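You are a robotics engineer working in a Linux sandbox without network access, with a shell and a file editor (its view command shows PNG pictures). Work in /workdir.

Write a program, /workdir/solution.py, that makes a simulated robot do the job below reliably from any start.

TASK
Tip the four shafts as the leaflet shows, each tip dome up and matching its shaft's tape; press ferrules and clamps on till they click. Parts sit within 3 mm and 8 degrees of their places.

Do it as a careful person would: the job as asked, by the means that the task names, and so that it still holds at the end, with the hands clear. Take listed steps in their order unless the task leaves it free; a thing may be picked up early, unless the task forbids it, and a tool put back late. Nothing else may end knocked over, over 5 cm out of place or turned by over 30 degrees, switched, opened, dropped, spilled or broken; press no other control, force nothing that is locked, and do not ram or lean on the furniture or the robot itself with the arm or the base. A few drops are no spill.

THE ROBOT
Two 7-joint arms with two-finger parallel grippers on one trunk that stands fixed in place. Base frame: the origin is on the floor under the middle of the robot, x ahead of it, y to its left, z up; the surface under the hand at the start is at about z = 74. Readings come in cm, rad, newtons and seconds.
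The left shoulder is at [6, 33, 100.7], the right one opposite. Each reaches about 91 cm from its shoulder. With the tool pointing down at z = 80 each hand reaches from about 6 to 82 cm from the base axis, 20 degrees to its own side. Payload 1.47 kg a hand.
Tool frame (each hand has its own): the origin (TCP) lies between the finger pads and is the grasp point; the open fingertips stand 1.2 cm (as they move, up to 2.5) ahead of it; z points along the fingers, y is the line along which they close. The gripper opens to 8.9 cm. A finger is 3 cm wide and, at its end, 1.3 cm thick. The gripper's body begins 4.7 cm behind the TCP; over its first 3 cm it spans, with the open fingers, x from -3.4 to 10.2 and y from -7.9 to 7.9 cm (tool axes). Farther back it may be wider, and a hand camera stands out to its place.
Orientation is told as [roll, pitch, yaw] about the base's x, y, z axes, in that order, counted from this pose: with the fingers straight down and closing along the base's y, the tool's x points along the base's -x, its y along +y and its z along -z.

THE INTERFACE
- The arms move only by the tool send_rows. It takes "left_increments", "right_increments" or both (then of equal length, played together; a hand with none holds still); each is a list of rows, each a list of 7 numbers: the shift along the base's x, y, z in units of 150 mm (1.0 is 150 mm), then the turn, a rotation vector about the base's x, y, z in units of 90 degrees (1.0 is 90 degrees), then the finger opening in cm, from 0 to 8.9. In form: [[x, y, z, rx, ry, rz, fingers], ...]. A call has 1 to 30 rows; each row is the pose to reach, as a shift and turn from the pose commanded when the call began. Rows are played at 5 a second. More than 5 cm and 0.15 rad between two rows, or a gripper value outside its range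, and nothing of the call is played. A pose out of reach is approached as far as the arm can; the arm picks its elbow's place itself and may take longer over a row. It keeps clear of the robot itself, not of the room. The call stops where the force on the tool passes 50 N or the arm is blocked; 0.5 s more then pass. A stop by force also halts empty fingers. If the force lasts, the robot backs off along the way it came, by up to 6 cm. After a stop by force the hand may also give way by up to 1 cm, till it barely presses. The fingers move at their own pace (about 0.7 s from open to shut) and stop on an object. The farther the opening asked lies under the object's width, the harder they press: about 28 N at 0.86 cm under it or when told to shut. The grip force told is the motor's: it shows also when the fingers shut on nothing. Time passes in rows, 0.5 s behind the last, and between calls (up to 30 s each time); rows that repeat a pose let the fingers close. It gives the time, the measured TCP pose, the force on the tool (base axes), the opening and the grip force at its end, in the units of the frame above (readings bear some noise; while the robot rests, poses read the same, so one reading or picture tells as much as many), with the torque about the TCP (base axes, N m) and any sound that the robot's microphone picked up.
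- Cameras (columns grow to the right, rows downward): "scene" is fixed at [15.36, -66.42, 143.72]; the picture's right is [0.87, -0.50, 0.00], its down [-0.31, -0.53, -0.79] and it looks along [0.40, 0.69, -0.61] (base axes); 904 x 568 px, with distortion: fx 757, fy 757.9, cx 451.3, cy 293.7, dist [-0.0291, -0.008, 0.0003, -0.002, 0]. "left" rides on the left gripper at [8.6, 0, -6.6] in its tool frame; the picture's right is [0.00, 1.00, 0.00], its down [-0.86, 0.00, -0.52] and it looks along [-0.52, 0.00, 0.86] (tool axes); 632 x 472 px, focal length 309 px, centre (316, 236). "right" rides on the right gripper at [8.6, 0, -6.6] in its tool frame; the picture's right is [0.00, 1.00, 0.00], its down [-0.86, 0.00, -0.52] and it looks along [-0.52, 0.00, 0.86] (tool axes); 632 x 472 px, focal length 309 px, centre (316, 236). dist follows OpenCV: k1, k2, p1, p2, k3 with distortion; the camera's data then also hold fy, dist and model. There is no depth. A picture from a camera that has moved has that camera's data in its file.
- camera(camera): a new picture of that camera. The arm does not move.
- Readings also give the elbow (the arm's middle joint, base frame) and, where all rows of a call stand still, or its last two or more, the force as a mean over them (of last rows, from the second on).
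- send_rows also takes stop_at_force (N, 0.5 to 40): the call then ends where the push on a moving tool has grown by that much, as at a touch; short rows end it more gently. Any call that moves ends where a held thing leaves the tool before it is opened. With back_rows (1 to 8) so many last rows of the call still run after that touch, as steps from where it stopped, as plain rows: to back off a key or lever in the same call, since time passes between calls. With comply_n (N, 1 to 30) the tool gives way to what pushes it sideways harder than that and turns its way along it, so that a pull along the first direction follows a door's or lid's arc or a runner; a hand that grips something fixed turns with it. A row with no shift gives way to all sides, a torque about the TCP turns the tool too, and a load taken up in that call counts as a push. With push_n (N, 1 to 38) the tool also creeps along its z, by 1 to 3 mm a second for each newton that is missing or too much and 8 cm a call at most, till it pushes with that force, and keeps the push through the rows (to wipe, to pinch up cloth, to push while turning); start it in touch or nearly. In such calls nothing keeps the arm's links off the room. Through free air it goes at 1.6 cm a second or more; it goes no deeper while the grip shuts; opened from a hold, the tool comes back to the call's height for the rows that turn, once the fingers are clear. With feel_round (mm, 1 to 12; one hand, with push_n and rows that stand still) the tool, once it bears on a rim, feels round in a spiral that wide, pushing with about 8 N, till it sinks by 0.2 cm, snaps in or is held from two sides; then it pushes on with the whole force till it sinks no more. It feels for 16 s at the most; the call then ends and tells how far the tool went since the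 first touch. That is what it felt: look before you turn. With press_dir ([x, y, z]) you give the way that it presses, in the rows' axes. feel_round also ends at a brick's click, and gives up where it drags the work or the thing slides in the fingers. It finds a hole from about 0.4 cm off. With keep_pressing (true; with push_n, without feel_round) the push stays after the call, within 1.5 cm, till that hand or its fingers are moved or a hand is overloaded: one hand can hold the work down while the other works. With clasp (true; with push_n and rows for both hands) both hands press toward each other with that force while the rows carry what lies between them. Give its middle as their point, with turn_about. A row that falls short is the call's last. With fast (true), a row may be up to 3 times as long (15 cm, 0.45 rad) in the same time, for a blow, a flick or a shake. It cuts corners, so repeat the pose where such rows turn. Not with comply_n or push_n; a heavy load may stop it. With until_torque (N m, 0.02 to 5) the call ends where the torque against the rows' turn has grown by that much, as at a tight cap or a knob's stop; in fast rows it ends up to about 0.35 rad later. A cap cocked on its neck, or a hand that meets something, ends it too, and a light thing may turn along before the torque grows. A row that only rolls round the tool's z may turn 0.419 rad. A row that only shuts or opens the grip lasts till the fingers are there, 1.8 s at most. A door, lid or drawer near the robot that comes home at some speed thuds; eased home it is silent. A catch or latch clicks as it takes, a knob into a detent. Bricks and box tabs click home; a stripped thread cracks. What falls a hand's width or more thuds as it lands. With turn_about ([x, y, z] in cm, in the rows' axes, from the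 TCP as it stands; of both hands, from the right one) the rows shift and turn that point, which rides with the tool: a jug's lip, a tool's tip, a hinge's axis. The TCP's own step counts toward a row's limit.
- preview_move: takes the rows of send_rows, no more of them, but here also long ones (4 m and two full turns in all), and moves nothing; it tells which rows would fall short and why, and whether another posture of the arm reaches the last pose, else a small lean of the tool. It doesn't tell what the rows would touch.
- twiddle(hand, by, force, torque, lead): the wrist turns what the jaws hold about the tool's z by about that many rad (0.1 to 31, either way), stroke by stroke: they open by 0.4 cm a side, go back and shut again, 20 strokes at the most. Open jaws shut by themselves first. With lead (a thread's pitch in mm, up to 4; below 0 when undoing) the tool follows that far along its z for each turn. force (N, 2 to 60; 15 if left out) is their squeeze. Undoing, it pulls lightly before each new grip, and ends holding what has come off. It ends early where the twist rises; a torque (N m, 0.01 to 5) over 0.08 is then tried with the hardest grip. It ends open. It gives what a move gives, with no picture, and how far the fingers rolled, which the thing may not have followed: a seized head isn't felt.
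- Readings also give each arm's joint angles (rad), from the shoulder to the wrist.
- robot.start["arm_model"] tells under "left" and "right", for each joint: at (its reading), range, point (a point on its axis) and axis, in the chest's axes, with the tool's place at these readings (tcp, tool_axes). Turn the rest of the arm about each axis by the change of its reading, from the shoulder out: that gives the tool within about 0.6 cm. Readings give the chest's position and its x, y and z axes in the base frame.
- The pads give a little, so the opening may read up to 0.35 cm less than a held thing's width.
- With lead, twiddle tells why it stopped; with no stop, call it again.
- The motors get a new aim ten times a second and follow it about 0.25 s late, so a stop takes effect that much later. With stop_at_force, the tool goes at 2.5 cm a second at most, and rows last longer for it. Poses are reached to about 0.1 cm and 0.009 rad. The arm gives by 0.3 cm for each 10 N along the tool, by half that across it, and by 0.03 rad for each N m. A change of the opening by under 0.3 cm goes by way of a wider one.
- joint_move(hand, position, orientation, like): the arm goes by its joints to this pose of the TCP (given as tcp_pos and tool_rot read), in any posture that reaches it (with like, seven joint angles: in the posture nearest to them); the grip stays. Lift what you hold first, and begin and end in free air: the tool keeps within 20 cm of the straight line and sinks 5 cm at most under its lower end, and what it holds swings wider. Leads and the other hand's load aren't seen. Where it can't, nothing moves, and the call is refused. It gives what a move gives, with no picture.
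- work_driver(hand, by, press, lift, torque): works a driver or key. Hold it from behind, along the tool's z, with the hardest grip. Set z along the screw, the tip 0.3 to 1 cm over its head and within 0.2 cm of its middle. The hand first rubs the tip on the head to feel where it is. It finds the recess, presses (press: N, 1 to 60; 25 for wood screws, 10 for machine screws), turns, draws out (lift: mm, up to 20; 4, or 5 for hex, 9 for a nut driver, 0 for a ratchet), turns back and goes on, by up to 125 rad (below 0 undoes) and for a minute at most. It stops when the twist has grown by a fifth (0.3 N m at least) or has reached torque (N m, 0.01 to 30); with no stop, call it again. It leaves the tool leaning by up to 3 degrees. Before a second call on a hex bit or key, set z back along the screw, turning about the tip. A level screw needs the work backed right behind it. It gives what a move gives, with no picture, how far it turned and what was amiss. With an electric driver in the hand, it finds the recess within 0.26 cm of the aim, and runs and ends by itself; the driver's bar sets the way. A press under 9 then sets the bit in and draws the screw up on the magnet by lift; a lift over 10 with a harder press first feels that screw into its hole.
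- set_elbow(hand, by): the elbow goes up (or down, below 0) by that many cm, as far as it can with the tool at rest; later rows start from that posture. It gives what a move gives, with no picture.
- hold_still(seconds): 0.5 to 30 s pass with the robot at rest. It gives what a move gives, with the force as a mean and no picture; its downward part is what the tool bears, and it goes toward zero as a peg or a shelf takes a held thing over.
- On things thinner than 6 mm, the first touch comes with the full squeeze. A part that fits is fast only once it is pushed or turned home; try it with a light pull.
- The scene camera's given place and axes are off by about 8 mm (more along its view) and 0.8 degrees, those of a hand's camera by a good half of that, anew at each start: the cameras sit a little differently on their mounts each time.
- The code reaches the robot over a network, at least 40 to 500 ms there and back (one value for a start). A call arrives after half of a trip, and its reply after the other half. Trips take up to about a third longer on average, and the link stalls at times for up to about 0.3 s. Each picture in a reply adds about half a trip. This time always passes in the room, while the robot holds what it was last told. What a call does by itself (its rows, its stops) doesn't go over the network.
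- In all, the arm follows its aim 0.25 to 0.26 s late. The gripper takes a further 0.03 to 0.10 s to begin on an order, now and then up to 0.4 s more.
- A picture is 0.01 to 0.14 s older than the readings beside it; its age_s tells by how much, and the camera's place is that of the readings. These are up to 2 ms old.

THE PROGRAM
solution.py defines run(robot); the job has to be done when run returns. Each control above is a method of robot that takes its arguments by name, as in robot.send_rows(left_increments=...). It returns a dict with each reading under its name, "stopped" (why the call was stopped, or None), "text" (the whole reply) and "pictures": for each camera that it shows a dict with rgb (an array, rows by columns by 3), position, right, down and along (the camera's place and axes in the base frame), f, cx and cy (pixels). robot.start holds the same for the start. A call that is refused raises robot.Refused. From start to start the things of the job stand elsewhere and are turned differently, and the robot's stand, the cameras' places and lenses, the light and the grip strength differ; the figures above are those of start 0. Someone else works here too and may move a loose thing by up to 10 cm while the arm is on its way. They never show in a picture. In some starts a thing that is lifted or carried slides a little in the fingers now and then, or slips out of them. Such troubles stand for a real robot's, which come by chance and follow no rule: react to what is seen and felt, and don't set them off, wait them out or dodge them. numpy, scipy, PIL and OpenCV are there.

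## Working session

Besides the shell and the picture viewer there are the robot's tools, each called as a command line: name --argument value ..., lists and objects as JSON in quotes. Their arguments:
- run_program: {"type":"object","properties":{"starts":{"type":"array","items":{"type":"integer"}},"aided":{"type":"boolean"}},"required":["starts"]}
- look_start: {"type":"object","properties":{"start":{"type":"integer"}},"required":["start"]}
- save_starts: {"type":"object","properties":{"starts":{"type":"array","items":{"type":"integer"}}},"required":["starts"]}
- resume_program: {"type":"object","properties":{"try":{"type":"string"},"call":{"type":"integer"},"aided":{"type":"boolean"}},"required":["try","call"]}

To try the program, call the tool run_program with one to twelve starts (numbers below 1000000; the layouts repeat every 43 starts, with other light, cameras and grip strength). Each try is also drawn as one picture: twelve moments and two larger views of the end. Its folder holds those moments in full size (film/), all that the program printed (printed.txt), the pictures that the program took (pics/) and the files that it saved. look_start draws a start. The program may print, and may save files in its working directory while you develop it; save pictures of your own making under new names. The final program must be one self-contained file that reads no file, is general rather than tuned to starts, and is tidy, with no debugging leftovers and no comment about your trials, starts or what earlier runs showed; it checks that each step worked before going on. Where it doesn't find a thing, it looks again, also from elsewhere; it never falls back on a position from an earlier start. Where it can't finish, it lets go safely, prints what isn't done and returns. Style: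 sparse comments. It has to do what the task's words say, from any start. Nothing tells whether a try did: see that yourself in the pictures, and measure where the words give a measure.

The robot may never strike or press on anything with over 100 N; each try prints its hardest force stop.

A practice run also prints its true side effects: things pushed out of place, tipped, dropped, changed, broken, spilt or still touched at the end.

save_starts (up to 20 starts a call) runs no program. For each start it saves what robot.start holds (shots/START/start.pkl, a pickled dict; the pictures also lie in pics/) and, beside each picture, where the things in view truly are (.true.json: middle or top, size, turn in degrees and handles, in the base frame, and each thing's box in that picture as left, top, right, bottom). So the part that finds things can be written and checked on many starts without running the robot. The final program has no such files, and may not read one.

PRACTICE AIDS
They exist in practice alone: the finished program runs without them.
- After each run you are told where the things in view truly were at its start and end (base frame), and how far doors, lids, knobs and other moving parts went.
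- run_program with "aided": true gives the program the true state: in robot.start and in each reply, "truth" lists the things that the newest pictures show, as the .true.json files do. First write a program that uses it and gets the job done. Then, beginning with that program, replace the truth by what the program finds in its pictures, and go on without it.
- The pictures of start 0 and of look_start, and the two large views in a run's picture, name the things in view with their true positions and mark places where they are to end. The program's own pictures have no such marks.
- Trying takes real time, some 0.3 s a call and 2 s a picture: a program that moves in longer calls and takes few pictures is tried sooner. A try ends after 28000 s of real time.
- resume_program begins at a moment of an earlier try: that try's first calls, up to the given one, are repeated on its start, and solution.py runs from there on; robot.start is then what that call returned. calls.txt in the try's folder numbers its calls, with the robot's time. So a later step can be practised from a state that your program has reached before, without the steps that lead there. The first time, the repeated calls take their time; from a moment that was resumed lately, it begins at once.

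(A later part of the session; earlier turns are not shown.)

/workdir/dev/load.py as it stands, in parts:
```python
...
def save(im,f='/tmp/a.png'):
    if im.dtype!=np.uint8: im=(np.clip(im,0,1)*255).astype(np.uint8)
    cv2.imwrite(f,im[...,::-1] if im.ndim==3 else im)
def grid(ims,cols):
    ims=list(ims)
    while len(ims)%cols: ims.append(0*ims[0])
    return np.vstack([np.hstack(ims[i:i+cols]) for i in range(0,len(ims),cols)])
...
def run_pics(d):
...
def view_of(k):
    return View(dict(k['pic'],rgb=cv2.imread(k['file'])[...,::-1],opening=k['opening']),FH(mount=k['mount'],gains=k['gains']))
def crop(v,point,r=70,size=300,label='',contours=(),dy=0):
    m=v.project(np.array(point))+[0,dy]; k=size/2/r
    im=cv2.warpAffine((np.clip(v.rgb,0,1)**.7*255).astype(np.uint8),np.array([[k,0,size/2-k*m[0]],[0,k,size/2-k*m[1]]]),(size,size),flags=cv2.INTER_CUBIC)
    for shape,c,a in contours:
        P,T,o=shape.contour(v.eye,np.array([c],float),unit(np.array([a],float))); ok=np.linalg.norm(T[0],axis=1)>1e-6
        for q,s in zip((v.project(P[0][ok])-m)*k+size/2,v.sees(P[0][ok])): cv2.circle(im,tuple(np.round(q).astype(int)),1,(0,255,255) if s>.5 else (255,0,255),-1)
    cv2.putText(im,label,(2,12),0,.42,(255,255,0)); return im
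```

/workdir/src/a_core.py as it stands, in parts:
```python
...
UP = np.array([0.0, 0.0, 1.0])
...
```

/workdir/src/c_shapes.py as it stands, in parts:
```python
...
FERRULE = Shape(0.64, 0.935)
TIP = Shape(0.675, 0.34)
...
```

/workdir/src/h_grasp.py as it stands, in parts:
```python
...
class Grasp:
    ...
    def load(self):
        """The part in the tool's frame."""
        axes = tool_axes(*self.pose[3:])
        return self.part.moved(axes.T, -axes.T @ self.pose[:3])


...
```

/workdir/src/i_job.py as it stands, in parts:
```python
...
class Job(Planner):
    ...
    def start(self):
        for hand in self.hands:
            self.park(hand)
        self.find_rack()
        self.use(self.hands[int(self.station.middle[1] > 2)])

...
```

```bash
cd /workdir && cat dev/dev.py dev/exp2.py dev/load.py && wc runs/013_start29/log.txt runs/013_start3/log.txt && cut -c1-220 runs/013_start3/log.txt | head -150
```

```text
import atexit, pickle, re, time
np.set_printoptions(suppress=True, precision=2, linewidth=250)
LOG = open("log.txt", "w")
KEPT = []


def note(*things):
    print(*[round(float(t), 2) if isinstance(t, (float, np.floating)) else t for t in things], file=LOG, flush=True)


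def brief(text):
    return [re.sub(r"; the commanded.*|stopped in|\(\w+ hand\)|the force on the tool changed by as much as was ", "", line)[:150] for line in text.split("\n")
            if line.startswith(("heard", "stopped")) or "went since" in line or "out of reach" in line]


def keep(hand, reply):
    picture = dict(reply["pictures"][hand.side])
    picture.pop("rgb")
    truth = reply.get("truth")
    load = hand.load and (hand.load.kind, hand.load.centre, hand.load.axis)
    KEPT.append(dict(side=hand.side, pic=picture, mount=hand.mount.copy(), gains=hand.gains, opening=hand.opening, pose=hand.pose.copy(), load=load,
                     truth=truth["things"] if isinstance(truth, dict) else truth, t=hand.reading["t"]))
    note(f"    [pic {len(KEPT) - 1}]", hand.pose, hand.reading[hand.side + "_joint angles"])
    with open("kept.pkl", "ab") as file:
        pickle.dump(KEPT[-1], file)


def truth_near(point):
    things = [t for t in KEPT[-1]["truth"] or [] if t["name"].endswith(("cue tip", "ferrule", "tip clamp"))]
    if not things:
        return ""
    t = min(things, key=lambda t: np.linalg.norm(np.array(t["centre"]) - point))
    return f"<{t['name'].split()[0]} {t['centre']} {t['tilt']}>"
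def run(robot):
    job = Job(robot); job.start(); S = job.station
    for stack, fit in enumerate((job.fit_ferrule, job.fit_tip)):
        for shaft in range(4):
            try:
                note("=====", stack, shaft); job.fetch(shaft); fit(shaft); S.stacks[shaft] += 1
            except Trouble as t:
                note("TROUBLE", t); print(stack, shaft, t); job.hand.load = None; job.hand.grip(OPEN); job.hand.shift(5 * UP)
    ok = [k for k in range(4) if S.stacks[k] == 2 and job.reaches(job.hand, S.shafts[k] + 10 * UP)]
    job.fetch(ok[0]); hand = job.hand; n = 0; r = np.random.default_rng(int(S.middle[0] * 100) % 1000)
    def tip(k):
        v = hand.look(); v.hide_behind([hand.load.moved(v.tool, v.tcp).solid()]); foot = sight_shafts(v, S, k)
        c, sc = sight_part(v, Part(S.tapes[k], foot + 8.09 * UP, UP, 0), 0.15); return (c - foot)[:2], sc, truth_near(c)
    for k in ok:
        for trial in range(6):
            contact, load = job.aim(k, 2); hand.shift(1.5 * UP); before = tip(k)
            if np.hypot(*before[0]) > 0.3 or before[1] < 0.3: note("RES lost", before); break
            n += 1; variant = "ABC"[n % 3]; off = turn(r.uniform(0, 360))[0] * r.choice([0.15, 0.25])
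            hand.move([[*(contact + off + 0.4 * UP), *hand.pose[3:]]]); hand.snapped = False
            stuck = hand.lower(1.9, step=0.12, force=3); depths = [contact[2] - hand.pose[2]]; centre = hand.pose.copy()
            if stuck:
                if variant == "B":
                    hand.follow([hand.pose], push_n=4, feel_round=2.5); depths.append(contact[2] - hand.pose[2])
                else:
                    for radius in (0.1, 0.18, 0.26):
                        path = [[*(centre[:2] + radius * turn(a)[0, :2]), hand.pose[2], *centre[3:]] for a in range(0, 360, 45)]
                        hand.follow(path, hold=0, push_n=3 if variant == "A" else 1.5); depths.append(contact[2] - hand.pose[2])
                        if depths[-1] > 1.2: break
            hand.move([[*contact[:2], hand.pose[2], *centre[3:]]]) if depths[-1] > 1.2 else None
            hand.move([[*hand.pose[:2], contact[2] + 1.9, *centre[3:]]], step=0.4); after = tip(k)
            note("RES", k, variant, "off", off[:2], "tip", before[0], "depths", np.array(depths), hand.snapped, "after", after[0], round(after[1], 2), after[2])
import glob,pickle,json,numpy as np,cv2,time,sys
np.set_printoptions(suppress=True,precision=2,linewidth=200)
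for f in sorted(glob.glob('/workdir/src/*.py')): exec(compile(open(f).read(),f,'exec'))
class FH:
    def __init__(s,side='right',w=8.9,mount=None,gains=None):
        s.side=side; s.mount=np.zeros(6) if mount is None else mount; s.gains=np.ones(3) if gains is None else gains; s.reading={side+'_width':w}
def save(im,f='/tmp/a.png'):
    if im.dtype!=np.uint8: im=(np.clip(im,0,1)*255).astype(np.uint8)
    cv2.imwrite(f,im[...,::-1] if im.ndim==3 else im)
def grid(ims,cols):
    ims=list(ims)
    while len(ims)%cols: ims.append(0*ims[0])
    return np.vstack([np.hstack(ims[i:i+cols]) for i in range(0,len(ims),cols)])
def dataset(d):
    D=pickle.load(open(d+'/data.pkl','rb'))
    for e in D['data']: e['pic']['rgb']=cv2.imdecode(e['pic']['rgb'],1); e['pic']['opening']=8.9
    return D
SETS={int(d.split('start')[1]):d for d in sorted(glob.glob('/workdir/runs/009_*')+glob.glob('/workdir/runs/010_*'))}
def true_rack(D):
    O=D['rack'][1]; return np.array([round((O[0]-4.3)/5)*5+4.3,round(O[1]/5)*5,74])
def things(e): return e['truth']['things'] if isinstance(e['truth'],dict) else e['truth']
def prepared(s):
    D=dataset(SETS[s]); O=true_rack(D); h=FH()
    try: h.mount=pickle.load(open(f'/tmp/mm{s}.pkl','rb'))
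    except OSError: fit_mount(h,[e['pic'] for e in D['data'][:9]]); pickle.dump(h.mount,open(f'/tmp/mm{s}.pkl','wb'))
    bp=np.array([[u,v,1] for u in np.arange(-16.5,-7,.5) for v in np.arange(-10,10,.5)])+O
    vs=[View(e['pic'],h) for e in D['data'] if e['name']=='survey']
    h.gains=np.array([.73,.66,.52])/np.median(np.vstack([v.colour(bp)[v.sees(bp)>.99] for v in vs]),0)
    for e in D['data']: e['v']=View(e['pic'],h)
    D['O']=O; D['survey']=[e['v'] for e in D['data'] if e['name']=='survey']; D['over']=[e['v'] for e in D['data'] if e['name']=='over']
    D['cloud']=align(D['survey'])[0]
    T={}
    for e in D['data'][:9]:
        for t in things(e):
            if t['name'].endswith(('cue tip','ferrule','tip clamp')): T[(t['name'],tuple(t['centre']))]=t
    D['parts']=list(T.values())
    for t in D['parts']: t['kind']=t['name'].split()[0] if 'cue' in t['name'] else t['name'].split()[-1]; t['close']=[e['v'] for e in D['data'] if e['name']==('close',t['name'],tuple(t['centre']))]
    return D
def draw(v,shape,c,a=UP,size=200,R=None,label='',extra=()):
    P,T,o=shape.contour(v.eye,np.array([c],float),unit(np.array([a],float))); P,T,o=P[0],T[0],o[0]; ok=np.linalg.norm(T,axis=1)>1e-6
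    u=v.project(P[ok]); t=unit(v.project(P[ok]+.01*T[ok])-u); n=t[:,::-1]*[1,-1]*o[ok][:,None]
    m=(u.min(0)+u.max(0))/2; r=R or (u.max(0)-u.min(0)).max()/2*1.35+3; k=size/2/r
    im=cv2.warpAffine((np.clip(v.rgb,0,1)**.8*255).astype(np.uint8),np.array([[k,0,size/2-k*m[0]],[0,k,size/2-k*m[1]]]),(size,size),flags=cv2.INTER_CUBIC)
    for q,d in zip((u-m)*k+size/2,n):
        cv2.line(im,tuple(np.round(q).astype(int)),tuple(np.round(q+4*d).astype(int)),(0,255,255))
    cv2.putText(im,label,(2,12),0,.42,(255,255,0)); return im
def note(*a): pass
def run_pics(d):
    K=[]; f=open(d+'/kept.pkl','rb')
    while True:
        try: K.append(pickle.load(f))
        except EOFError: break
    files=[x for x in sorted(glob.glob(d+'/pics/*.png'),key=lambda x:int(x.split('/')[-1].split('_')[0])) if not x.split('/')[-1].startswith('000_')]
    assert len(files)>=len(K),(len(files),len(K))
    for k,x in zip(K,files): k['file']=x
    return K
def view_of(k):
    return View(dict(k['pic'],rgb=cv2.imread(k['file'])[...,::-1],opening=k['opening']),FH(mount=k['mount'],gains=k['gains']))
def crop(v,point,r=70,size=300,label='',contours=(),dy=0):
    m=v.project(np.array(point))+[0,dy]; k=size/2/r
    im=cv2.warpAffine((np.clip(v.rgb,0,1)**.7*255).astype(np.uint8),np.array([[k,0,size/2-k*m[0]],[0,k,size/2-k*m[1]]]),(size,size),flags=cv2.INTER_CUBIC)
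    for shape,c,a in contours:
        P,T,o=shape.contour(v.eye,np.array([c],float),unit(np.array([a],float))); ok=np.linalg.norm(T[0],axis=1)>1e-6
        for q,s in zip((v.project(P[0][ok])-m)*k+size/2,v.sees(P[0][ok])): cv2.circle(im,tuple(np.round(q).astype(int)),1,(0,255,255) if s>.5 else (255,0,255),-1)
    cv2.putText(im,label,(2,12),0,.42,(255,255,0)); return im
  402  4895 29458 runs/013_start29/log.txt
  265  3685 21344 runs/013_start3/log.txt
  667  8580 50802 total
    [pic 0] [ 37.99 -12.   106.68   0.    -5.  ] [0.506, -0.258, 0.038, 2.004, 0.056, 1.471, -2.601]
    [pic 1] [ 40.6   0.  103.4   0.    0. ] [0.588, -0.012, 0.175, 1.862, 0.005, 1.292, -2.379]
    [pic 2] [ 40.64   6.91 106.01 -25.   -10.  ] [0.618, 0.22, 0.192, 1.499, 0.127, 1.484, -1.913]
    [pic 3] [ 37.99 -12.   106.68   0.    -5.  ] [0.471, -0.262, 0.065, 2.012, 0.065, 1.47, -2.618]
    [pic 4] [ 40.6   0.  103.4   0.    0. ] [0.557, 0.003, 0.202, 1.84, 0.002, 1.304, -2.379]
    [pic 5] [ 40.64   6.91 106.01 -25.   -10.  ] [0.592, 0.229, 0.222, 1.489, 0.119, 1.487, -1.911]
    [pic 6] [ 36.4  -17.25  88.4  -90.   -40.5 ] [0.314, -0.335, -0.183, 2.745, 0.908, 0.855, -2.096]
    [pic 7] [ 52.4  -17.25  88.4  -90.   -40.5 ] [0.29, 0.187, -0.229, 2.176, 0.946, 0.99, -2.135]
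    [pic 8] [ 52.4   -8.88  88.88 -90.   -31.5 ] [0.445, 0.18, -0.138, 2.14, 0.803, 0.808, -1.826]
    [pic 9] [ 36.4   -8.88  88.88 -90.   -31.5 ] [0.52, -0.293, -0.028, 2.683, 0.85, 0.648, -1.745]
    [pic 10] [ 36.4   -0.42  89.61 -90.   -22.5 ] [0.555, -0.131, 0.188, 2.487, 0.583, 0.583, -1.285]
    [pic 11] [ 52.4   -0.42  89.61 -90.   -22.5 ] [0.433, 0.283, 0.093, 1.979, 0.476, 0.735, -1.384]
    [pic 12] [ 52.4    8.18  90.57 -90.   -13.5 ] [0.649, 0.461, 0.03, 1.655, 0.22, 0.89, -1.021]
    [pic 13] [ 36.4    8.18  90.57 -90.   -13.5 ] [0.773, 0.096, 0.122, 2.164, 0.209, 0.709, -0.822]
ready right [ 0.33 -0.15 -0.57 -0.52  0.37  0.  ] [0.97 1.03 1.06] 8 [54.31 -0.03 73.92] 0.5 [41.27  0.02 73.92 -0.09]
stock ['black', 'green', 'brown', 'blue'] 10.8 [41.26  0.01 73.92 -0.08] 8 missing [] 
   ferrule [59.78  1.26 74.93] 2 0.75 
   blue [41.63  4.1  75.18] 1 0.67 
   ferrule [35.49 14.24 74.91] 0 0.71 
   clamp [41.44 -1.01 77.15] 0 0.57 
   ferrule [47.42 -3.92 75.85] 1 0.67 
   ferrule [ 31.76 -10.34  74.82] 178 0.67 
   black [48.47 15.68 74.26] 180 0.59 
   clamp [ 47.52 -13.96  76.24] 8 0.54 
   green [32.44  2.81 74.19] 179 0.58 
   clamp [ 41.27 -13.92  74.91] 90 0.52 
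   clamp [40.94 13.96 76.2 ] 172 0.50 
   brown [ 36.91 -14.51  74.13] 1 0.55 
   green [54.31 -3.48 76.6 ] 177 0.51? 
   blue [54.37 10.5  76.68] 8 0.48? 
   ferrule [ 49.35 -18.87  77.71] 112 0.64? 
   black [ 37.93 -20.5   74.77] 94 0.57? 
   ferrule [ 51.21 -18.89  77.53] 92 0.59? 
   ferrule [ 37.13 -19.25  74.67] 103 0.53? 
   black [50.16 18.55 74.73] 109 0.47? 
   black [57.96 18.63 74.55] 104 0.45? 
   ferrule [ 42.92 -19.35  74.9 ] 76 0.46? 
   black [53.99 23.75 74.76] 101 0.40? 
   brown [ 43.14 -18.22  74.51] 55 0.39?
===== 0 0
    [pic 14] [ 47.42  -4.92  83.68 -90.    20.  ] [0.75, 0.426, -0.054, 1.854, -0.271, 1.108, -0.719]
    [pic 15] [48.42 -3.92 83.68  0.   20.  ] [0.525, 0.206, 0.105, 2.285, -0.56, 0.426, -2.03]
    [pic 16] [  46.42   -3.92   83.68 -180.     20.  ] [0.695, 0.478, -0.176, 1.763, 0.271, 1.227, 0.393]
  top votes ferrule [ 0.01 -0.02  1.  ] [3.74]
inspect 3 ferrule [47.42 -3.94 75.94] [ 0.01 -0.02  1.  ] 1 0.56 True <white [47.4, -3.9, 75.9] 0>
plan fit 0.09 [ 47.42  -3.94  78.27 -40.     0.  ] [0.   0.   2.41] 2.78
    [pic 17] [ 47.42  -3.94  79.89 -40.     0.  ] [0.524, 0.368, 0.091, 2.089, -0.045, 0.681, -1.805]
hover [0.22 0.11 0.  ] 0.19 [0.21 0.1  0.08] <white [47.4, -3.9, 75.9] 0>
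TROUBLE the part is not where it was
===== 0 1
    [pic 18] [ 48.29  -4.44  83.69 -30.    20.  ] [0.667, 0.255, 0.023, 2.164, -0.546, 0.668, -1.506]
    [pic 19] [  46.92   -4.81   83.69 -120.     20.  ] [0.759, 0.49, -0.112, 1.742, -0.086, 1.234, -0.353]
    [pic 20] [  46.56   -3.44   83.69 -210.     20.  ] [0.723, 0.412, -0.237, 1.888, 0.442, 1.087, 0.764]
  top votes ferrule [-0.01  0.    1.  ] [4.43]
inspect 3 ferrule [47.47 -3.98 75.94] [-0.01  0.    1.  ] 0 0.58 True <white [47.4, -3.9, 75.9] 0>
plan fit 0.11 [ 47.47  -3.98  78.27 -40.     0.  ] [0.   0.   2.41] 2.78
    [pic 21] [ 47.47  -3.98  79.89 -40.     0.  ] [0.543, 0.368, 0.072, 2.08, -0.04, 0.695, -1.799]
hover [0.01 0.01 0.  ] 0.36 [0.19 0.18 0.13] <white [47.4, -3.9, 75.9] 0>
  down False 0.85 0.85
  grip 1.26 15.8 [-0.2, 0.2, 0.0]
    [pic 22] [54.3  -3.53 85.47 -0.18  0.  ] [0.391, 0.44, 0.176, 1.798, -0.094, 0.915, -2.529]
  load ferrule [-0.17  0.01 -0.03  1.6 ] 0.32
  shafts [ 0.09 -0.04  0.07] 0.43
aim [-0.    0.2  -1.08] [54.25 -3.58 84.4 ] <white [54.2, -3.7, 83.3] 0> [54.42 -3.77 83.11]
  rows {'stop_at_force': 4} 148.3 [54.18, -3.59, 84.21] [2.1, 0.4, 0.6] [' row 5 : asked']
  rows {'push_n': 12, 'feel_round': 4} 151.6 [54.3, -3.41, 82.78] [1.0, -0.6, 1.4] ['the right tool went since the first touch: [0.14, -0.06, -1.42]', 'heard: snap', ' row 2 : it sank and bears again, or is held from two
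  rows {'push_n': 12} 152.8 [54.44, -3.51, 82.64] [-2.9, -3.3, 10.4] []
===== 0 2
    [pic 23] [ 60.48   0.56  82.76 -45.    20.  ] [0.717, 0.696, -0.084, 1.497, -0.368, 0.935, -1.487]
    [pic 24] [  58.83    0.72   84.05 -150.     10.  ] [0.721, 0.834, -0.253, 1.183, 0.195, 1.325, -0.058]
    [pic 25] [  59.52    2.23   82.76 -255.     20.  ] [0.799, 0.724, -0.424, 1.511, 0.75, 1.011, 1.358]
  top votes ferrule [0. 0. 1.] [4.47]
inspect 3 ferrule [59.77  1.21 74.95] [0. 0. 1.] 0 0.65 True <white [59.7, 1.3, 74.9] 0>
  preview [59.77  1.21 77.27  0.    0.  ] right hand would fall short: row 5, 6, 7, 8 (row 5: joint 7 at its end (1 is at the shoulder); short by 0.0 cm and 0.89 rad; another posture of the arm reaches the last pose)
  preview [59.77  1.21 77.62  0.    0.  ] right hand would fall short: row 5, 6, 7, 8 (row 5: joint 7 at its end (1 is at the shoulder); short by 0.0 cm and 0.89 rad; another posture of the arm reaches the last pose)
  preview [ 60.21   1.14  77.27 -10.     0.  ] right hand would fall short: row 5, 6, 7, 8 (row 5: joint 7 at its end (1 is at the shoulder); short by 0.1 cm and 1.012 rad; another posture of the arm reaches the last pos
  preview [59.77  1.21 77.27 10.    0.  ] right hand would fall short: row 5, 6 (row 5: joint 7 at its end (1 is at the shoulder); short by 0.1 cm and 0.75 rad; another posture of the arm reaches the last pose)
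  preview [ 60.21   1.14  77.62 -10.     0.  ] right hand would fall short: row 5, 6, 7, 8 (row 5: joint 7 at its end (1 is at the shoulder); short by 0.1 cm and 1.012 rad; another posture of the arm reaches the last pos
  preview [59.32  1.21 77.27  0.    0.  ] right hand would fall short: row 5, 6, 7, 8 (row 5: joint 7 at its end (1 is at the shoulder); short by 0.0 cm and 0.89 rad; another posture of the arm reaches the last pose)
  preview [59.77  1.21 77.62 10.    0.  ] right hand would fall short: row 5, 6 (row 5: joint 7 at its end (1 is at the shoulder); short by 0.1 cm and 0.75 rad; another posture of the arm reaches the last pose)
  preview [ 60.6    1.07  77.62 -10.     0.  ] right hand would fall short: row 5, 6, 7, 8 (row 5: joint 7 at its end (1 is at the shoulder); short by 0.1 cm and 1.012 rad; another posture of the arm reaches the last pos
  preview [ 60.56   0.92  77.62 -20.     0.  ] right hand would fall short: row 5, 6, 7 (row 5: joint 7 at its end (1 is at the shoulder); short by 0.0 cm and 0.384 rad; another posture of the arm reaches the last pose)
  preview [60.19  1.37 77.62 20.    0.  ] right hand would fall short: row 5, 6 (row 5: joint 7 at its end (1 is at the shoulder); short by 0.1 cm and 0.628 rad; another posture of the arm reaches the last pose)
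  preview [ 60.5    0.79  77.62 -30.     0.  ] right hand would fall short: row 5, 6, 7 (row 5: joint 7 at its end (1 is at the shoulder); short by 0.1 cm and 0.541 rad; another posture of the arm reaches the last pose)
  preview [ 60.15   0.99  77.62 -30.     0.  ] right hand would fall short: row 5, 6, 7 (row 5: joint 7 at its end (1 is at the shoulder); short by 0.3 cm and 0.541 rad; another posture of the arm reaches the last pose)
  preview [59.77  1.21 77.35  0.    0.  ] right hand would fall short: row 5, 6, 7, 8 (row 5: joint 7 at its end (1 is at the shoulder); short by 0.0 cm and 0.89 rad; another posture of the arm reaches the last pose)
  preview [ 60.2    1.21  77.31   0.   -10.  ] right hand would fall short: row 5, 6, 7, 8 (row 5: joint 7 at its end (1 is at the shoulder); short by 0.1 cm and 0.89 rad; another posture of the arm reaches the last pose
plan move False 0.53 [  59.55    1.21   77.34 -180.     -5.  ] [0.   0.   2.49] gap 0.8 0 [ 43.4   -5.62  78.34 -90.    -5.  ] [43.4  -5.4  75.86] [0. 0. 1.]
    [pic 26] [  59.55    1.21   79.01 -180.     -5.  ] [0.866, 0.754, -0.36, 1.562, 0.269, 0.803, 0.424]
hover [0.06 0.18 0.  ] 0.5 [ 0.13  0.05 -0.44] <white [59.7, 1.3, 74.9] 0>
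  down False 0.8 0.8
  grip 1.28 15.5 [-0.2, -0.3, 0.8]
  rows {'stop_at_force': 4} 197.9 [43.84, -5.43, 79.8] [0.3, 0.6, 0.2] [' row 4 : asked']
  set down True [0.46 0.19 1.46 0.   0.  ]
    [pic 27] [ 43.4   -6.4   83.69 -90.    20.  ] [0.925, 0.302, -0.204, 2.047, -0.237, 1.031, -0.702]
    [pic 28] [44.4  -5.4  83.69  0.   20.  ] [0.756, 0.091, -0.103, 2.438, -0.529, 0.386, -2.019]
    [pic 29] [  42.4    -5.4    83.69 -180.     20.  ] [0.892, 0.356, -0.349, 1.967, 0.314, 1.159, 0.367]
  top votes ferrule [0.86 0.52 0.01] [-4.49 -1.13]
inspect 3 ferrule [41.9  -3.51 75.65] [-0.86 -0.52 -0.01] 91 0.48 True <white [41.8, -3.5, 75.6] 90>
plan move False 1.47 [ 42.27  -4.11  77.75 -58.92   0.  ] [0.7 0.  2.1] gap 0.25 0.0 [ 44.48  -6.08  77.67 -75.     0.  ] [44.3  -5.4  75.56] [-0.97 -0.26 -0.  ]
    [pic 30] [ 42.27  -4.11  79.4  -58.92   0.  ] [0.82, 0.258, -0.143, 2.276, 0.072, 0.602, -1.492]
hover [ 0.06 -0.07  0.  ] 0.39 [-0.11  0.07  0.13] <white [41.8, -3.5, 75.6] 90>
  rows {'stop_at_force': 5} 232.2 [42.27, -4.2, 79.54] [-1.6, -0.2, 3.7] [' row 3 : asked']
  down True 2.04 0.25
TROUBLE the fingers met something
===== 0 3
    [pic 31] [ 35.99  13.38  82.74 -60.    20.  ] [1.154, 0.56, -0.065, 1.674, -0.286, 1.105, -0.85]
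    [pic 32] [  34.63   13.74   82.74 -150.     20.  ] [1.124, 0.675, -0.211, 1.477, 0.262, 1.337, 0.304]
    [pic 33] [  34.99   15.11   82.74 -240.     20.  ] [1.288, 0.442, -0.379, 1.951, 0.707, 0.77, 1.48]
  top votes ferrule [-0.  0. -1.] [-4.49]
inspect 3 ferrule [35.47 14.14 74.84] [ 0. -0.  1.] 0 0.63 True <white [35.4, 14.2, 74.9] 0>
plan fit 0.12 [  35.47   14.14   77.27 -180.      0.  ] [0.   0.   2.41] 2.78
    [pic 34] [  35.47   14.14   78.89 -180.      0.  ] [1.326, 0.543, -0.342, 1.88, 0.23, 0.763, 0.86]
hover [0.16 0.01 0.  ] 0.48 [ 0.11 -0.31 -0.12] <white [35.4, 14.2, 74.9] 0>
  down False 0.85 0.85
  grip 1.26 15.7 [0.4, 0.5, -0.4]
    [pic 35] [54.35 10.47 85.47 -0.18  0.  ] [0.616, 0.735, 0.168, 1.316, -0.11, 1.101, -2.347]
  load ferrule [-0.03  0.02  0.05  0.61] 0.26
  shafts [ 0.06 -0.11 -0.05] 0.43
aim [ 0.22 -0.13 -1.24] [54.42 10.3  84.36] <white [54.2, 10.6, 83.2] 0> [54.2  10.48 83.14]
  rows {'stop_at_force': 4} 274.1 [54.58, 10.58, 84.4] [0.0, -0.7, 0.6] [' row 4 : asked']
  rows {'push_n': 12, 'feel_round': 4} 278.6 [54.41, 10.44, 82.99] [1.2, 1.3, -0.5] ['the right tool went since the first touch: [-0.23, -0.08, -1.53]', 'heard: snap', ' row 2 : it sank and bears again, or is held from t
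  rows {'push_n': 12} 279.8 [54.4, 10.48, 82.7] [-3.2, -3.5, 8.3] []
===== 1 0
    [pic 36] [ 32.76 -10.34  82.65   0.    20.  ] [0.571, -0.246, 0.188, 2.829, -0.583, 0.361, -1.854]
    [pic 37] [ 31.76 -11.34  82.65 -90.    20.  ] [0.476, -0.01, 0.351, 2.477, -0.272, 0.951, -0.553]
    [pic 38] [  30.76  -10.34   82.65 -180.     20.  ] [0.379, 0.007, 0.25, 2.456, 0.243, 0.976, 0.461]
  top votes ferrule [0.01 0.01 1.  ] [4.07]
inspect 3 ferrule [ 31.7  -10.42  74.85] [0.01 0.01 1.  ] 1 0.61 True <white [31.7, -10.4, 74.9] 0>
plan fit 0.0 [  31.7   -10.42   77.27 -180.      0.  ] [0.   0.   2.41] 2.78
    [pic 39] [  31.7   -10.42   78.89 -180.      0.  ] [0.382, -0.059, 0.349, 2.712, 0.044, 0.48, 0.695]
hover [-0.08 -0.04  0.  ] 0.45 [-0.08 -0.02  0.09] <white [31.7, -10.4, 74.9] 0>
  down False 0.85 0.85
  grip 1.26 14.7 [0.5, -0.1, 0.9]
    [pic 40] [ 54.28 -10.53  85.47  -0.18   0.  ] [0.255, 0.347, 0.201, 1.937, -0.094, 0.873, -2.63]
  load ferrule [-0.08  0.01 -0.01  0.23] 0.29
  shafts [ 0.13 -0.09 -0.09] 0.45
aim [ 0.05 -0.1  -1.08] [ 54.34 -10.62  84.27] <white [54.2, -10.4, 83.2] 0> [ 54.36 -10.53  82.94]
    [pic 41] [ 54.34 -10.62  84.87  -0.18   0.  ] [0.253, 0.354, 0.199, 1.941, -0.098, 0.86, -2.63]
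  load ferrule [-0.1   0.01  0.   -0.02] 0.32
  shafts [-0.06  0.03 -0.01] 0.45
aim [-0.04  0.08 -0.6 ] [ 54.3  -10.54  84.27] <white [54.2, -10.6, 82.7] 0> [ 54.27 -10.57  82.54]
  pinch 1.27 [-3.0, -0.1, 1.3]
  pinch 1.27 [0.0, -2.0, 0.3]
side 35 0
    [pic 42] [ 50.44 -10.52  84.77  -0.18  35.  ] [0.518, 0.119, -0.07, 2.407, -1.347, 0.255, -1.415]
===== 1 1
    [pic 43] [33.53  2.81 83.31  0.   10.  ] [0.702, 0.101, 0.253, 2.372, -0.298, 0.593, -1.943]
    [pic 44] [  31.89    1.87   83.31 -120.     10.  ] [0.864, 0.199, 0.079, 2.18, -0.042, 0.934, -0.077]
    [pic 45] [  31.89    3.76   83.31 -240.     10.  ] [0.93, 0.108, -0.023, 2.354, 0.278, 0.632, 1.735]
```

```bash
cd /workdir && cut -c1-200 runs/013_start3/log.txt | tail -n +151 | grep -v "\[pic" ; echo ------; grep -E "RES|TROUBLE|hover|=====" runs/013_start29/log.txt | cut -c1-200
```

```text
  top votes green [0.01 0.   1.  ] [1.86]
inspect 3 green [32.44  2.67 74.28] [0.01 0.   1.  ] 1 0.53 True <green [32.4, 2.8, 74.4] 0>
plan fit 0.24 [  31.99    2.67   76.57 -180.      0.  ] [0.45 0.   2.31] 2.85
hover [0.01 0.17 0.  ] 0.33 [ 0.15 -0.07 -0.06] <green [32.4, 2.8, 74.4] 0>
  rows {'stop_at_force': 4} 383.5 [31.89, 2.97, 76.59] [0.0, -1.0, 0.3] [' row 6 : asked']
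  down True 0.17 0.15
  grip 1.33 14.4 [0.0, 0.5, 0.1]
  load green [ 0.08 -0.01  0.01  0.36] 0.38
  shafts [0.06 0.02 0.04] 0.47
aim [ 0.17 -0.04 -1.16] [54.9  -3.5  84.37] <green [54.2, -3.4, 83.3] 3> [54.19 -3.47 83.22]
  load green [ 0.1  -0.09  0.02  0.36] 0.34
  shafts [-0.01 -0.08 -0.04] 0.47
aim [ 0.08  0.08 -0.59] [54.98 -3.42 84.38] <green [54.3, -3.5, 82.7] 3> [54.22 -3.7  82.56]
  rows {'stop_at_force': 3} 401.4 [54.81, -3.4, 84.39] [-0.3, -0.2, 0.1] [' row 6 : asked']
  pinch 1.31 [1.4, 0.3, 0.4]
  pinch 1.36 [0.9, -2.9, 1.4]
side 35 0
===== 1 2
  top votes ferrule [-0.85 -0.53  0.01] [0.36 5.  ]
inspect 3 ferrule [41.86 -3.53 75.6 ] [-0.85 -0.53  0.01] 89 0.5 True <white [41.9, -3.5, 75.6] 90>
plan move False 3.53 [ 42.23  -4.13  77.7  -58.22   0.  ] [0.7 0.  2.1] gap 0.25 0.0 [ 44.48  -6.08  77.67 -75.     0.  ] [44.3  -5.4  75.56] [-0.97 -0.26  0.  ]
hover [ 0.11 -0.11  0.  ] 0.35 [0.19 0.06 0.21] <white [41.9, -3.5, 75.6] 90>
  rows {'stop_at_force': 5} 460.6 [42.56, -3.9, 79.46] [-1.0, -0.1, 2.2] [' row 3 : asked']
  down True 2.02 0.25
TROUBLE the fingers met something
===== 1 3
  top votes blue [ 0.03  0.01 -1.  ] [-1.98]
inspect 3 blue [41.63  4.07 75.38] [-0.03 -0.01  1.  ] 2 0.63 True <blue [41.6, 4.1, 75.4] 0>
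plan fit 0.08 [  41.63    4.07   77.57 -120.      0.  ] [0.   0.   2.31] 2.85
hover [ 0.1  -0.01  0.  ] 0.55 [ 0.31 -0.09 -0.16] <blue [41.6, 4.1, 75.4] 0>
  down False 0.13 0.15
  rows {} 493.9 [41.52, 4.05, 78.22] [-0.3, -0.2, 3.7] [' row 1 : the force on the tool passed its limit at 50 N (the readings are from after the stop)']
  grip 1.17 0.1 [-0.3, -0.2, 3.7]
TROUBLE the part slipped out
  top votes clamp [-0.02 -0.02  1.  ] [1.46]
inspect 3 clamp [ 47.66 -13.77  76.24] [-0.02 -0.02  1.  ] 1 0.45 True <orange [47.6, -13.7, 76.3] 0>
plan fit 0.0 [  47.66  -13.77   79.42 -180.      0.  ] [0.  0.  3.2] 3.56
hover [-0.14  0.03  0.  ] 0.32 [-0.11 -0.11 -0.14] <orange [47.6, -13.7, 76.3] 0>
  down False 3.0 3.0
  grip 2.07 14.9 [-0.7, -0.5, -0.7]
  load clamp [-0.17 -0.02 -0.01 -0.56] 0.36
  shafts [0.02 0.02 0.04] 0.47
aim [-0.2   0.07 -1.05] [54.13 -3.47 88.  ] <orange [54.5, -3.6, 85.9] 2> [54.5  -3.58 85.86]
  load clamp [-0.17 -0.03 -0.01 -0.49] 0.37
  shafts [ 0.1  -0.03 -0.05] 0.46
aim [-0.12  0.04 -0.63] [54.02 -3.44 87.98] <orange [54.4, -3.5, 85.5] 2> [54.51 -3.59 85.35]
  shafts [0.1  0.09 0.01] 0.47
  rows {'stop_at_force': 3} 548.4 [54.31, -3.54, 87.77] [-0.2, -0.4, 1.7] [' row 9 : asked']
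  rows {'push_n': 4, 'feel_round': 2.5} 558.4 [54.06, -3.62, 87.23] [-0.1, -0.3, 2.0] ['the right tool went since the first touch: [-0.29, -0.16, -0.57]', ' row 2 : it sank and bears again, or is held
  shafts [ 0.08  0.07 -0.13] 0.47
RES 1 B off [ 0.23 -0.09] tip [-0.15  0.02] depths [0.22 0.76] False after [-0.04 -0.04] 0.31 <white [54.3, -3.5, 80.8] 0>
  load clamp [-0.78 -0.04  0.45  0.33] 0.37
  shafts [ 0.07  0.11 -0.  ] 0.45
aim [-0.82  0.18 -0.53] [53.62 -3.38 88.42] <orange [54.2, -3.7, 85.9] 11> [55.21 -3.6  85.29]
  load clamp [-0.77 -0.03  0.43  0.18] 0.36
  shafts [ 0.08 -0.07 -0.03] 0.46
aim [-0.01 -0.05 -0.66] [53.6  -3.44 88.35] <orange [53.4, -3.4, 86.0] 11> [54.4  -3.55 85.4 ]
  shafts [0.07 0.03 0.01] 0.48
  rows {} 570.4 [53.39, -3.38, 88.87] [0.0, -0.2, -0.2] ['heard: thud']
  rows {'stop_at_force': 3} 574.5 [53.31, -3.47, 87.12] [-0.6, -0.7, -0.2] [' row 17 : asked']
  rows {'push_n': 1.5} 576.7 [53.28, -3.4, 86.82] [-2.5, -0.4, 0.7] []
  shafts [ 0.03 -0.07  0.1 ] 0.47
RES 1 C off [-0.23  0.09] tip [ 0.02 -0.04] depths [1.27 1.57] False after [-0.07 -0.02] 0.31 <white [54.3, -3.5, 80.8] 0>
  load clamp [-0.22 -0.04  0.06  0.05] 0.37
  shafts [ 0.05  0.17 -0.02] 0.45
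aim [-0.16  0.   -0.94] [54.11 -3.34 88.01] <orange [53.9, -3.5, 86.0] 18> [54.5  -3.38 85.69]
  load clamp [-0.15 -0.04  0.02  0.06] 0.37
  shafts [ 0.   -0.08  0.01] 0.46
aim [-0.03  0.   -0.67] [54.08 -3.34 87.94] <orange [53.9, -3.5, 85.7] 18> [54.33 -3.62 85.44]
  shafts [ 0.07 -0.02 -0.01] 0.47
  rows {'stop_at_force': 3} 593.0 [54.1, -3.57, 87.21] [-0.3, 0.4, 0.2] [' row 14 : asked']
  rows {'push_n': 3} 595.2 [54.12, -3.57, 87.2] [-0.9, 0.8, 3.6] []
  rows {'push_n': 3} 597.5 [53.91, -2.97, 87.17] [-1.0, -2.0, 2.7] []
  rows {'push_n': 3} 599.7 [54.12, -3.29, 87.14] [-0.7, -1.5, 4.3] []
  shafts [ 0.01 -0.11  0.  ] 0.46
RES 1 A off [-0.14  0.06] tip [ 0.01 -0.04] depths [0.77 0.78 0.81 0.84] False after [-0.    0.03] 0.3 <white [54.3, -3.5, 80.8] 0>
  load clamp [-0.1  -0.04  0.02 -0.04] 0.38
  shafts [ 0.01 -0.05 -0.08] 0.47
aim [-0.22 -0.05 -1.14] [54.18 -3.55 87.91] <orange [54.0, -3.5, 86.2] 23> [54.52 -3.53 85.83]
  load clamp [-0.03 -0.05 -0.01  0.15] 0.34
  shafts [0.07 0.03 0.  ] 0.44
aim [ 0.02  0.03 -0.55] [54.2  -3.51 87.96] <orange [53.8, -3.5, 85.6] 23> [54.35 -3.55 85.33]
  shafts [ 0.08 -0.06 -0.12] 0.45
RES lost (array([-0.03, -0.03]), 0.2775085251436511, '<white [54.3, -3.5, 80.8] 0>')
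------
===== 0 0
hover [-0.   -0.02  0.  ] 0.35 [ 0.19  0.04 -0.15] <white [33.0, -3.6, 75.9] 0>
===== 0 1
hover [ 0.17 -0.06  0.  ] 0.1 [0.12 0.   0.12] <white [34.9, 16.2, 74.9] 0>
TROUBLE the part is not where it was
===== 0 2
hover [-0.06 -0.02  0.  ] 0.44 [-0.12  0.05 -0.23] <white [28.1, 8.5, 74.9] 0>
===== 0 3
hover [-0.22 -0.02  0.  ] 0.37 [-0.14  0.04  0.07] <white [26.3, -8.6, 74.9] 0>
===== 1 0
hover [-0.12 -0.01  0.  ] 0.43 [ 0.15 -0.11  0.03] <black [26.1, 15.6, 74.4] 0>
===== 1 1
hover [-0.02  0.06  0.  ] 0.37 [ 0.13  0.02 -0.15] <white [34.9, 16.2, 74.9] 0>
TROUBLE the fingers met something
===== 1 2
hover [-0.01 -0.05  0.  ] 0.44 [ 0.15  0.09 -0.09] <brown [25.7, 11.5, 74.4] 0>
===== 1 3
hover [ 0.06 -0.04  0.  ] 0.47 [ 0.19 -0.   -0.18] <blue [42.8, -2.2, 75.4] 0>
hover [-0.03 -0.02  0.  ] 0.42 [ 0.26  0.05 -0.2 ] <orange [42.8, -15.0, 76.3] 0>
RES 0 B off [-0.24 -0.07] tip [-0.02  0.01] depths [0.   3.57] True after [-0.03 -0.1 ] 0.44 <black [49.3, -10.6, 82.1] 0>
RES 0 C off [-0.14  0.06] tip [-0.04 -0.1 ] depths [0.12 0.15 0.15 0.41] False after [-0.08  0.04] 0.23 <black [49.3, -10.0, 82.1] 0>
RES lost (array([-0.12,  0.02]), 0.2353649477107304, '<black [49.3, -10.0, 82.1] 0>')
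RES 2 A off [-0.09  0.12] tip [-0.09  0.  ] depths [1.5] False after [-0.14 -0.06] 0.38 <brown [49.3, 3.4, 82.1] 0>
RES 2 B off [-0.15 -0.03] tip [-0.13 -0.04] depths [1.5] False after [-0.02 -0.01] 0.39 <brown [49.4, 3.5, 82.1] 0>
RES 2 C off [-0.15 -0.2 ] tip [-0.03 -0.01] depths [0.09 0.07 0.2  0.65] False after [-0.18  0.05] 0.38 <brown [49.2, 3.6, 82.1] 0>
RES 2 A off [-0.   -0.25] tip [-0.13  0.07] depths [0.16 0.2  0.43 1.12] False after [-0.14 -0.  ] 0.41 <brown [49.5, 3.5, 82.1] 0>
RES 2 B off [0.1  0.11] tip [-0.16 -0.01] depths [0.36 0.84] False after [-0.06  0.05] 0.29 <brown [49.5, 3.9, 82.1] 0>
RES lost (array([-0.04,  0.02]), 0.28788355609461624, '<brown [49.5, 3.9, 82.1] 0>')
RES 3 C off [0.06 0.24] tip [-0.01 -0.02] depths [0.3  0.33 0.92 1.03] False after [-0.04  0.36] 0.34 <blue [49.3, 10.9, 82.1] 0>
RES lost (array([-0.02,  0.33]), 0.3375811037606744, '<blue [49.3, 10.9, 82.1] 0>')
```

```bash
cd /workdir && grep -n -E "^ *[0-9]+" runs/013_start3/calls.txt | awk '{ if ($0 ~ /4[89][0-9]\.[0-9]/) print }' | cut -c1-260 | head -30; head -5 runs/013_start3/calls.txt; ls runs/013_start3; grep -n -B3 -A3 "hover \[ 0.17 -0.06" runs/013_start29/log.txt | cut -c1-200; grep -n -B6 -A3 "hover \[ 0.1  -0.01" runs/013_start3/log.txt | cut -c1-200
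```

```text
307:307 480.1 s preview_move
308:308 481.8 s send_rows
309:309 481.9 s preview_move
310:310 487.2 s send_rows
311:311 487.3 s camera
312:312 488.4 s send_rows
313:313 489.6 s send_rows
314:314 491.9 s send_rows
315:315 492.9 s send_rows
316:316 493.9 s send_rows
317:317 495.1 s send_rows
318:318 495.3 s preview_move
1 3.8 s send_rows
2 7.2 s send_rows
3 10.3 s send_rows
4 10.4 s camera
5 12.4 s send_rows
calls.txt
film
film.png
kept.pkl
log.txt
pics
printed.txt
solution.py
65-inspect 3 ferrule [42.07 15.02 74.9 ] [-0.  0.  1.] 0 0.61 True <white [42.1, 15.0, 74.9] 0>
66-plan fit 0.05 [  42.07   15.02   77.23 -100.      0.  ] [0.   0.   2.41] 2.78
67-    [pic 22] [  42.07   15.02   78.85 -100.      0.  ] [1.66, 0.944, -0.976, 1.611, 0.869, 1.07, -0.965]
68:hover [ 0.17 -0.06  0.  ] 0.1 [0.12 0.   0.12] <white [34.9, 16.2, 74.9] 0>
69-TROUBLE the part is not where it was
70-===== 0 2
71-    [pic 23] [  41.81   14.05   82.65 -105.     20.  ] [1.489, 1.087, -0.981, 1.14, 0.639, 1.581, -0.686]
186-    [pic 55] [  40.77    3.6    83.01 -150.     20.  ] [0.901, 0.543, -0.148, 1.672, 0.145, 1.285, 0.164]
187-    [pic 56] [  41.13    4.97   83.01 -240.     20.  ] [0.958, 0.332, -0.264, 2.066, 0.621, 0.801, 1.304]
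188-  top votes blue [ 0.03  0.01 -1.  ] [-1.98]
189-inspect 3 blue [41.63  4.07 75.38] [-0.03 -0.01  1.  ] 2 0.63 True <blue [41.6, 4.1, 75.4] 0>
190-plan fit 0.08 [  41.63    4.07   77.57 -120.      0.  ] [0.   0.   2.31] 2.85
191-    [pic 57] [  41.63    4.07   78.7  -120.      0.  ] [0.92, 0.415, -0.117, 2.063, 0.054, 0.663, -0.276]
192:hover [ 0.1  -0.01  0.  ] 0.55 [ 0.31 -0.09 -0.16] <blue [41.6, 4.1, 75.4] 0>
193-  down False 0.13 0.15
194-  rows {} 493.9 [41.52, 4.05, 78.22] [-0.3, -0.2, 3.7] [' row 1 : the force on the tool passed its limit at 50 N (the readings are from after the stop)']
195-  grip 1.17 0.1 [-0.3, -0.2, 3.7]
```

```bash
cd /workdir && cat > /tmp/v3.py <<'E'
exec(open('/workdir/dev/load.py').read())
K=run_pics('/workdir/runs/013_start3')
ims=[]
for n,c,sh in ((17,[47.4,-3.9,75.93],FERRULE),(21,[47.4,-3.9,75.93],FERRULE),(57,[41.6,4.1,75.4],TIP),(30,[41.8,-3.5,75.6],TIP)):
    v=view_of(K[n]); ims.append(crop(v,c,r=110,size=480,label=str(n),contours=[(sh,c,UP)]))
save(grid(ims,2))
E
python3 /tmp/v3.py
```

```text
(no output)
```

View /tmp/a.png

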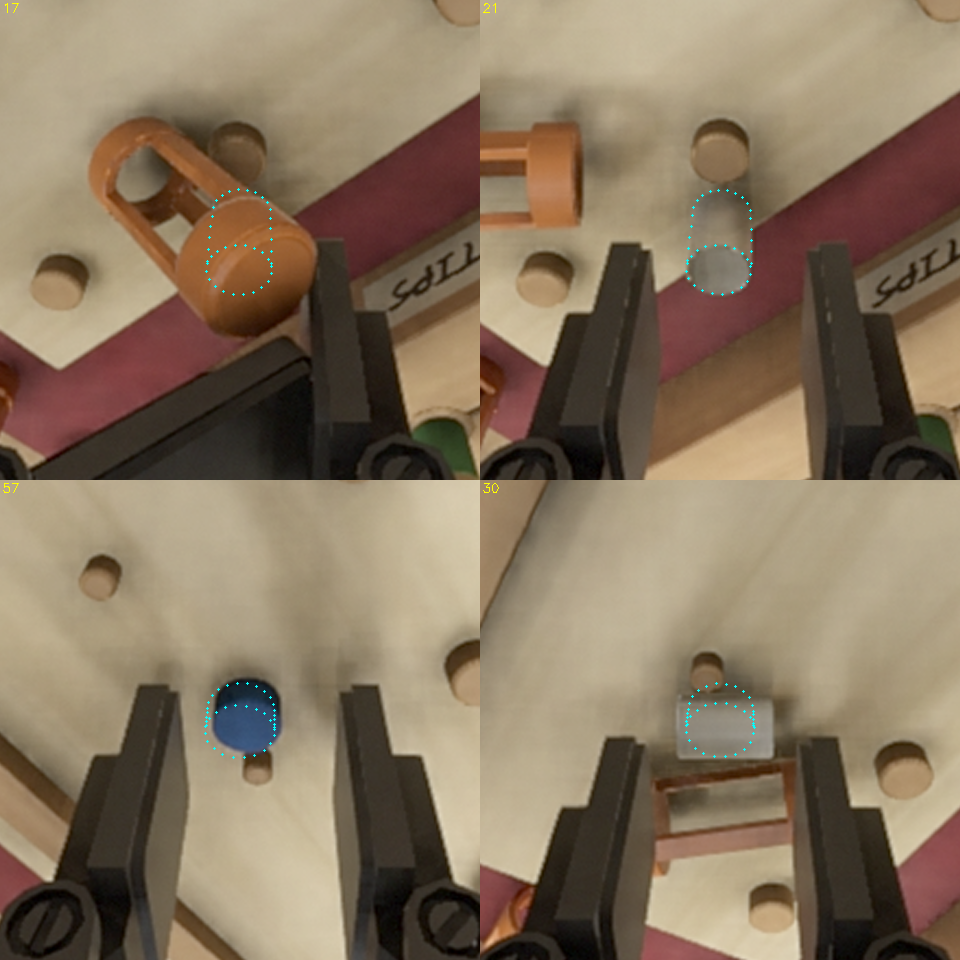

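```bash
cd /workdir && cat > /tmp/v3.py <<'E'
exec(open('/workdir/dev/load.py').read())
K=run_pics('/workdir/runs/013_start3')
save(grid([view_of(K[n]).rgb for n in (15,16,17,18)],2))
for n in (13,14,15,16,17,18):
    print(n,K[n]['t'],K[n]['opening'],[(t['centre'],t['tilt']) for t in K[n]['truth'] if 'clamp' in t['name'] and 'centre' in t])
E
python3 /tmp/v3.py
```

```text
13 50.3 8.89 [([41.3, -13.9, 75.1], 90), ([47.6, -13.7, 76.3], 0), ([41.0, 13.8, 76.3], 0), ([41.4, -1.0, 77.3], 0)]
14 84.6 8.89 [([41.3, -13.9, 75.1], 90), ([47.6, -13.7, 76.3], 0), ([41.0, 13.8, 76.3], 0), ([41.4, -1.0, 77.3], 0)]
15 89.2 8.89 [([41.3, -13.9, 75.1], 90), ([47.6, -13.7, 76.3], 0), ([41.0, 13.8, 76.3], 0), ([41.4, -1.0, 77.3], 0)]
16 97.0 8.89 [([41.3, -13.9, 75.1], 90), ([47.6, -13.7, 76.3], 0), ([41.0, 13.8, 76.3], 0), ([44.6, -4.4, 77.3], 0)]
17 107.7 3.09 [([41.3, -13.9, 75.1], 90), ([47.6, -13.7, 76.3], 0), ([41.0, 13.8, 76.3], 0), ([45.5, -3.3, 77.5], 34)]
18 115.2 8.9 [([41.3, -13.9, 75.1], 90), ([47.6, -13.7, 76.3], 0), ([41.0, 13.8, 76.3], 0), ([42.7, -6.6, 76.4], 82)]
```

View /tmp/a.png

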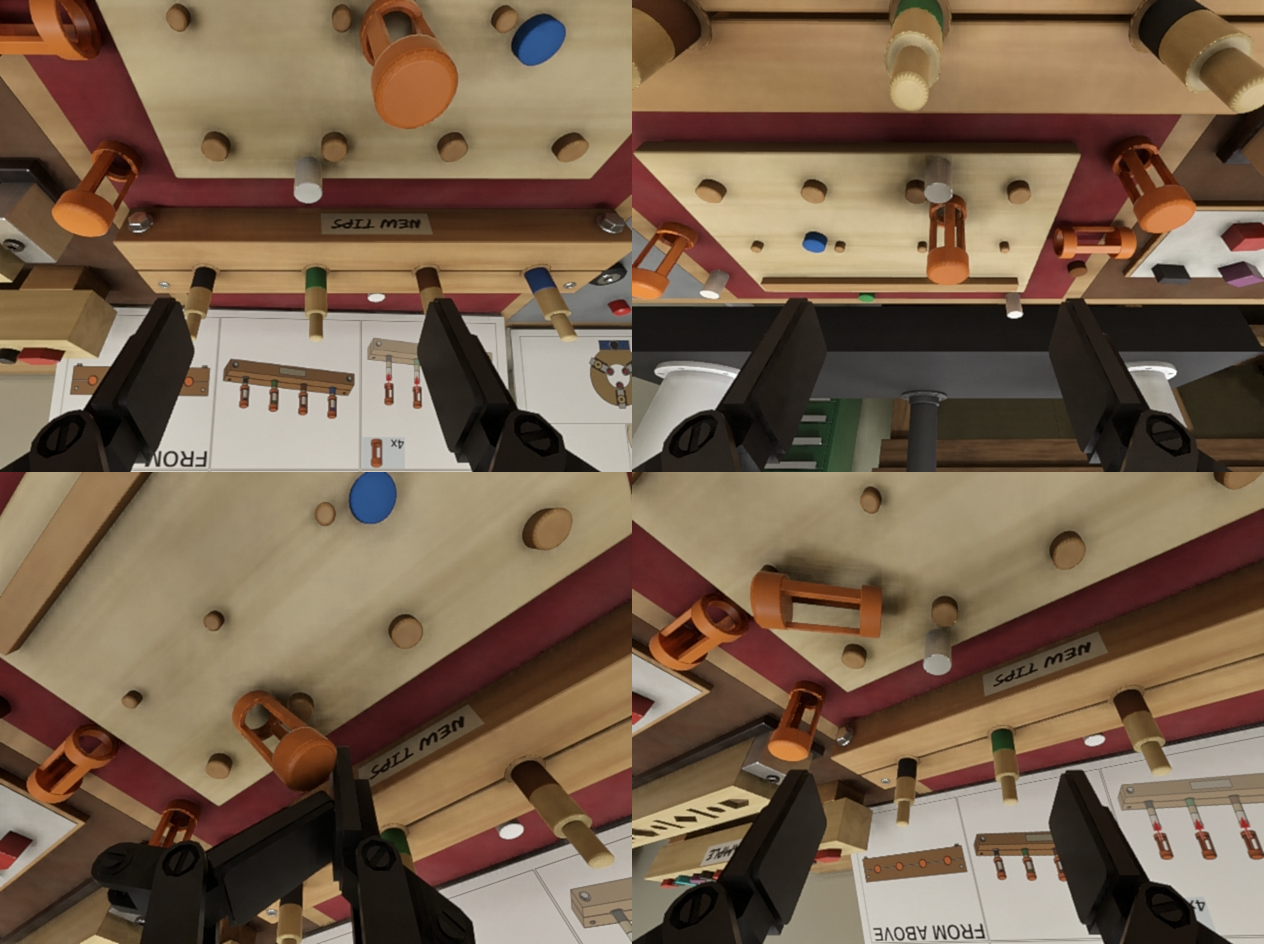

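```bash
cd /workdir && cat > solution.py <<'E'
def show(r,l):
    print(l,r["t"],r["right_tcp_pos"],r["right_force"],r["right_wrist_torque"],r["right_width"],r["right_gripper_force"],r.get("stopped"))
def run(robot):
    show(robot.start,"start"); print(robot.start["text"][:900])
    robot.camera(camera="right")
    show(robot.hold_still(seconds=0.5),"still")
    show(robot.send_rows(right_increments=[[0,0,0.55/15,0,0,0,2.85]]*2),"up")
    robot.camera(camera="right")
    show(robot.send_rows(right_increments=[[0,0,0,0,0,0,0.75]]*3),"shut")
    robot.camera(camera="right")
E
```

```text
(no output)
```

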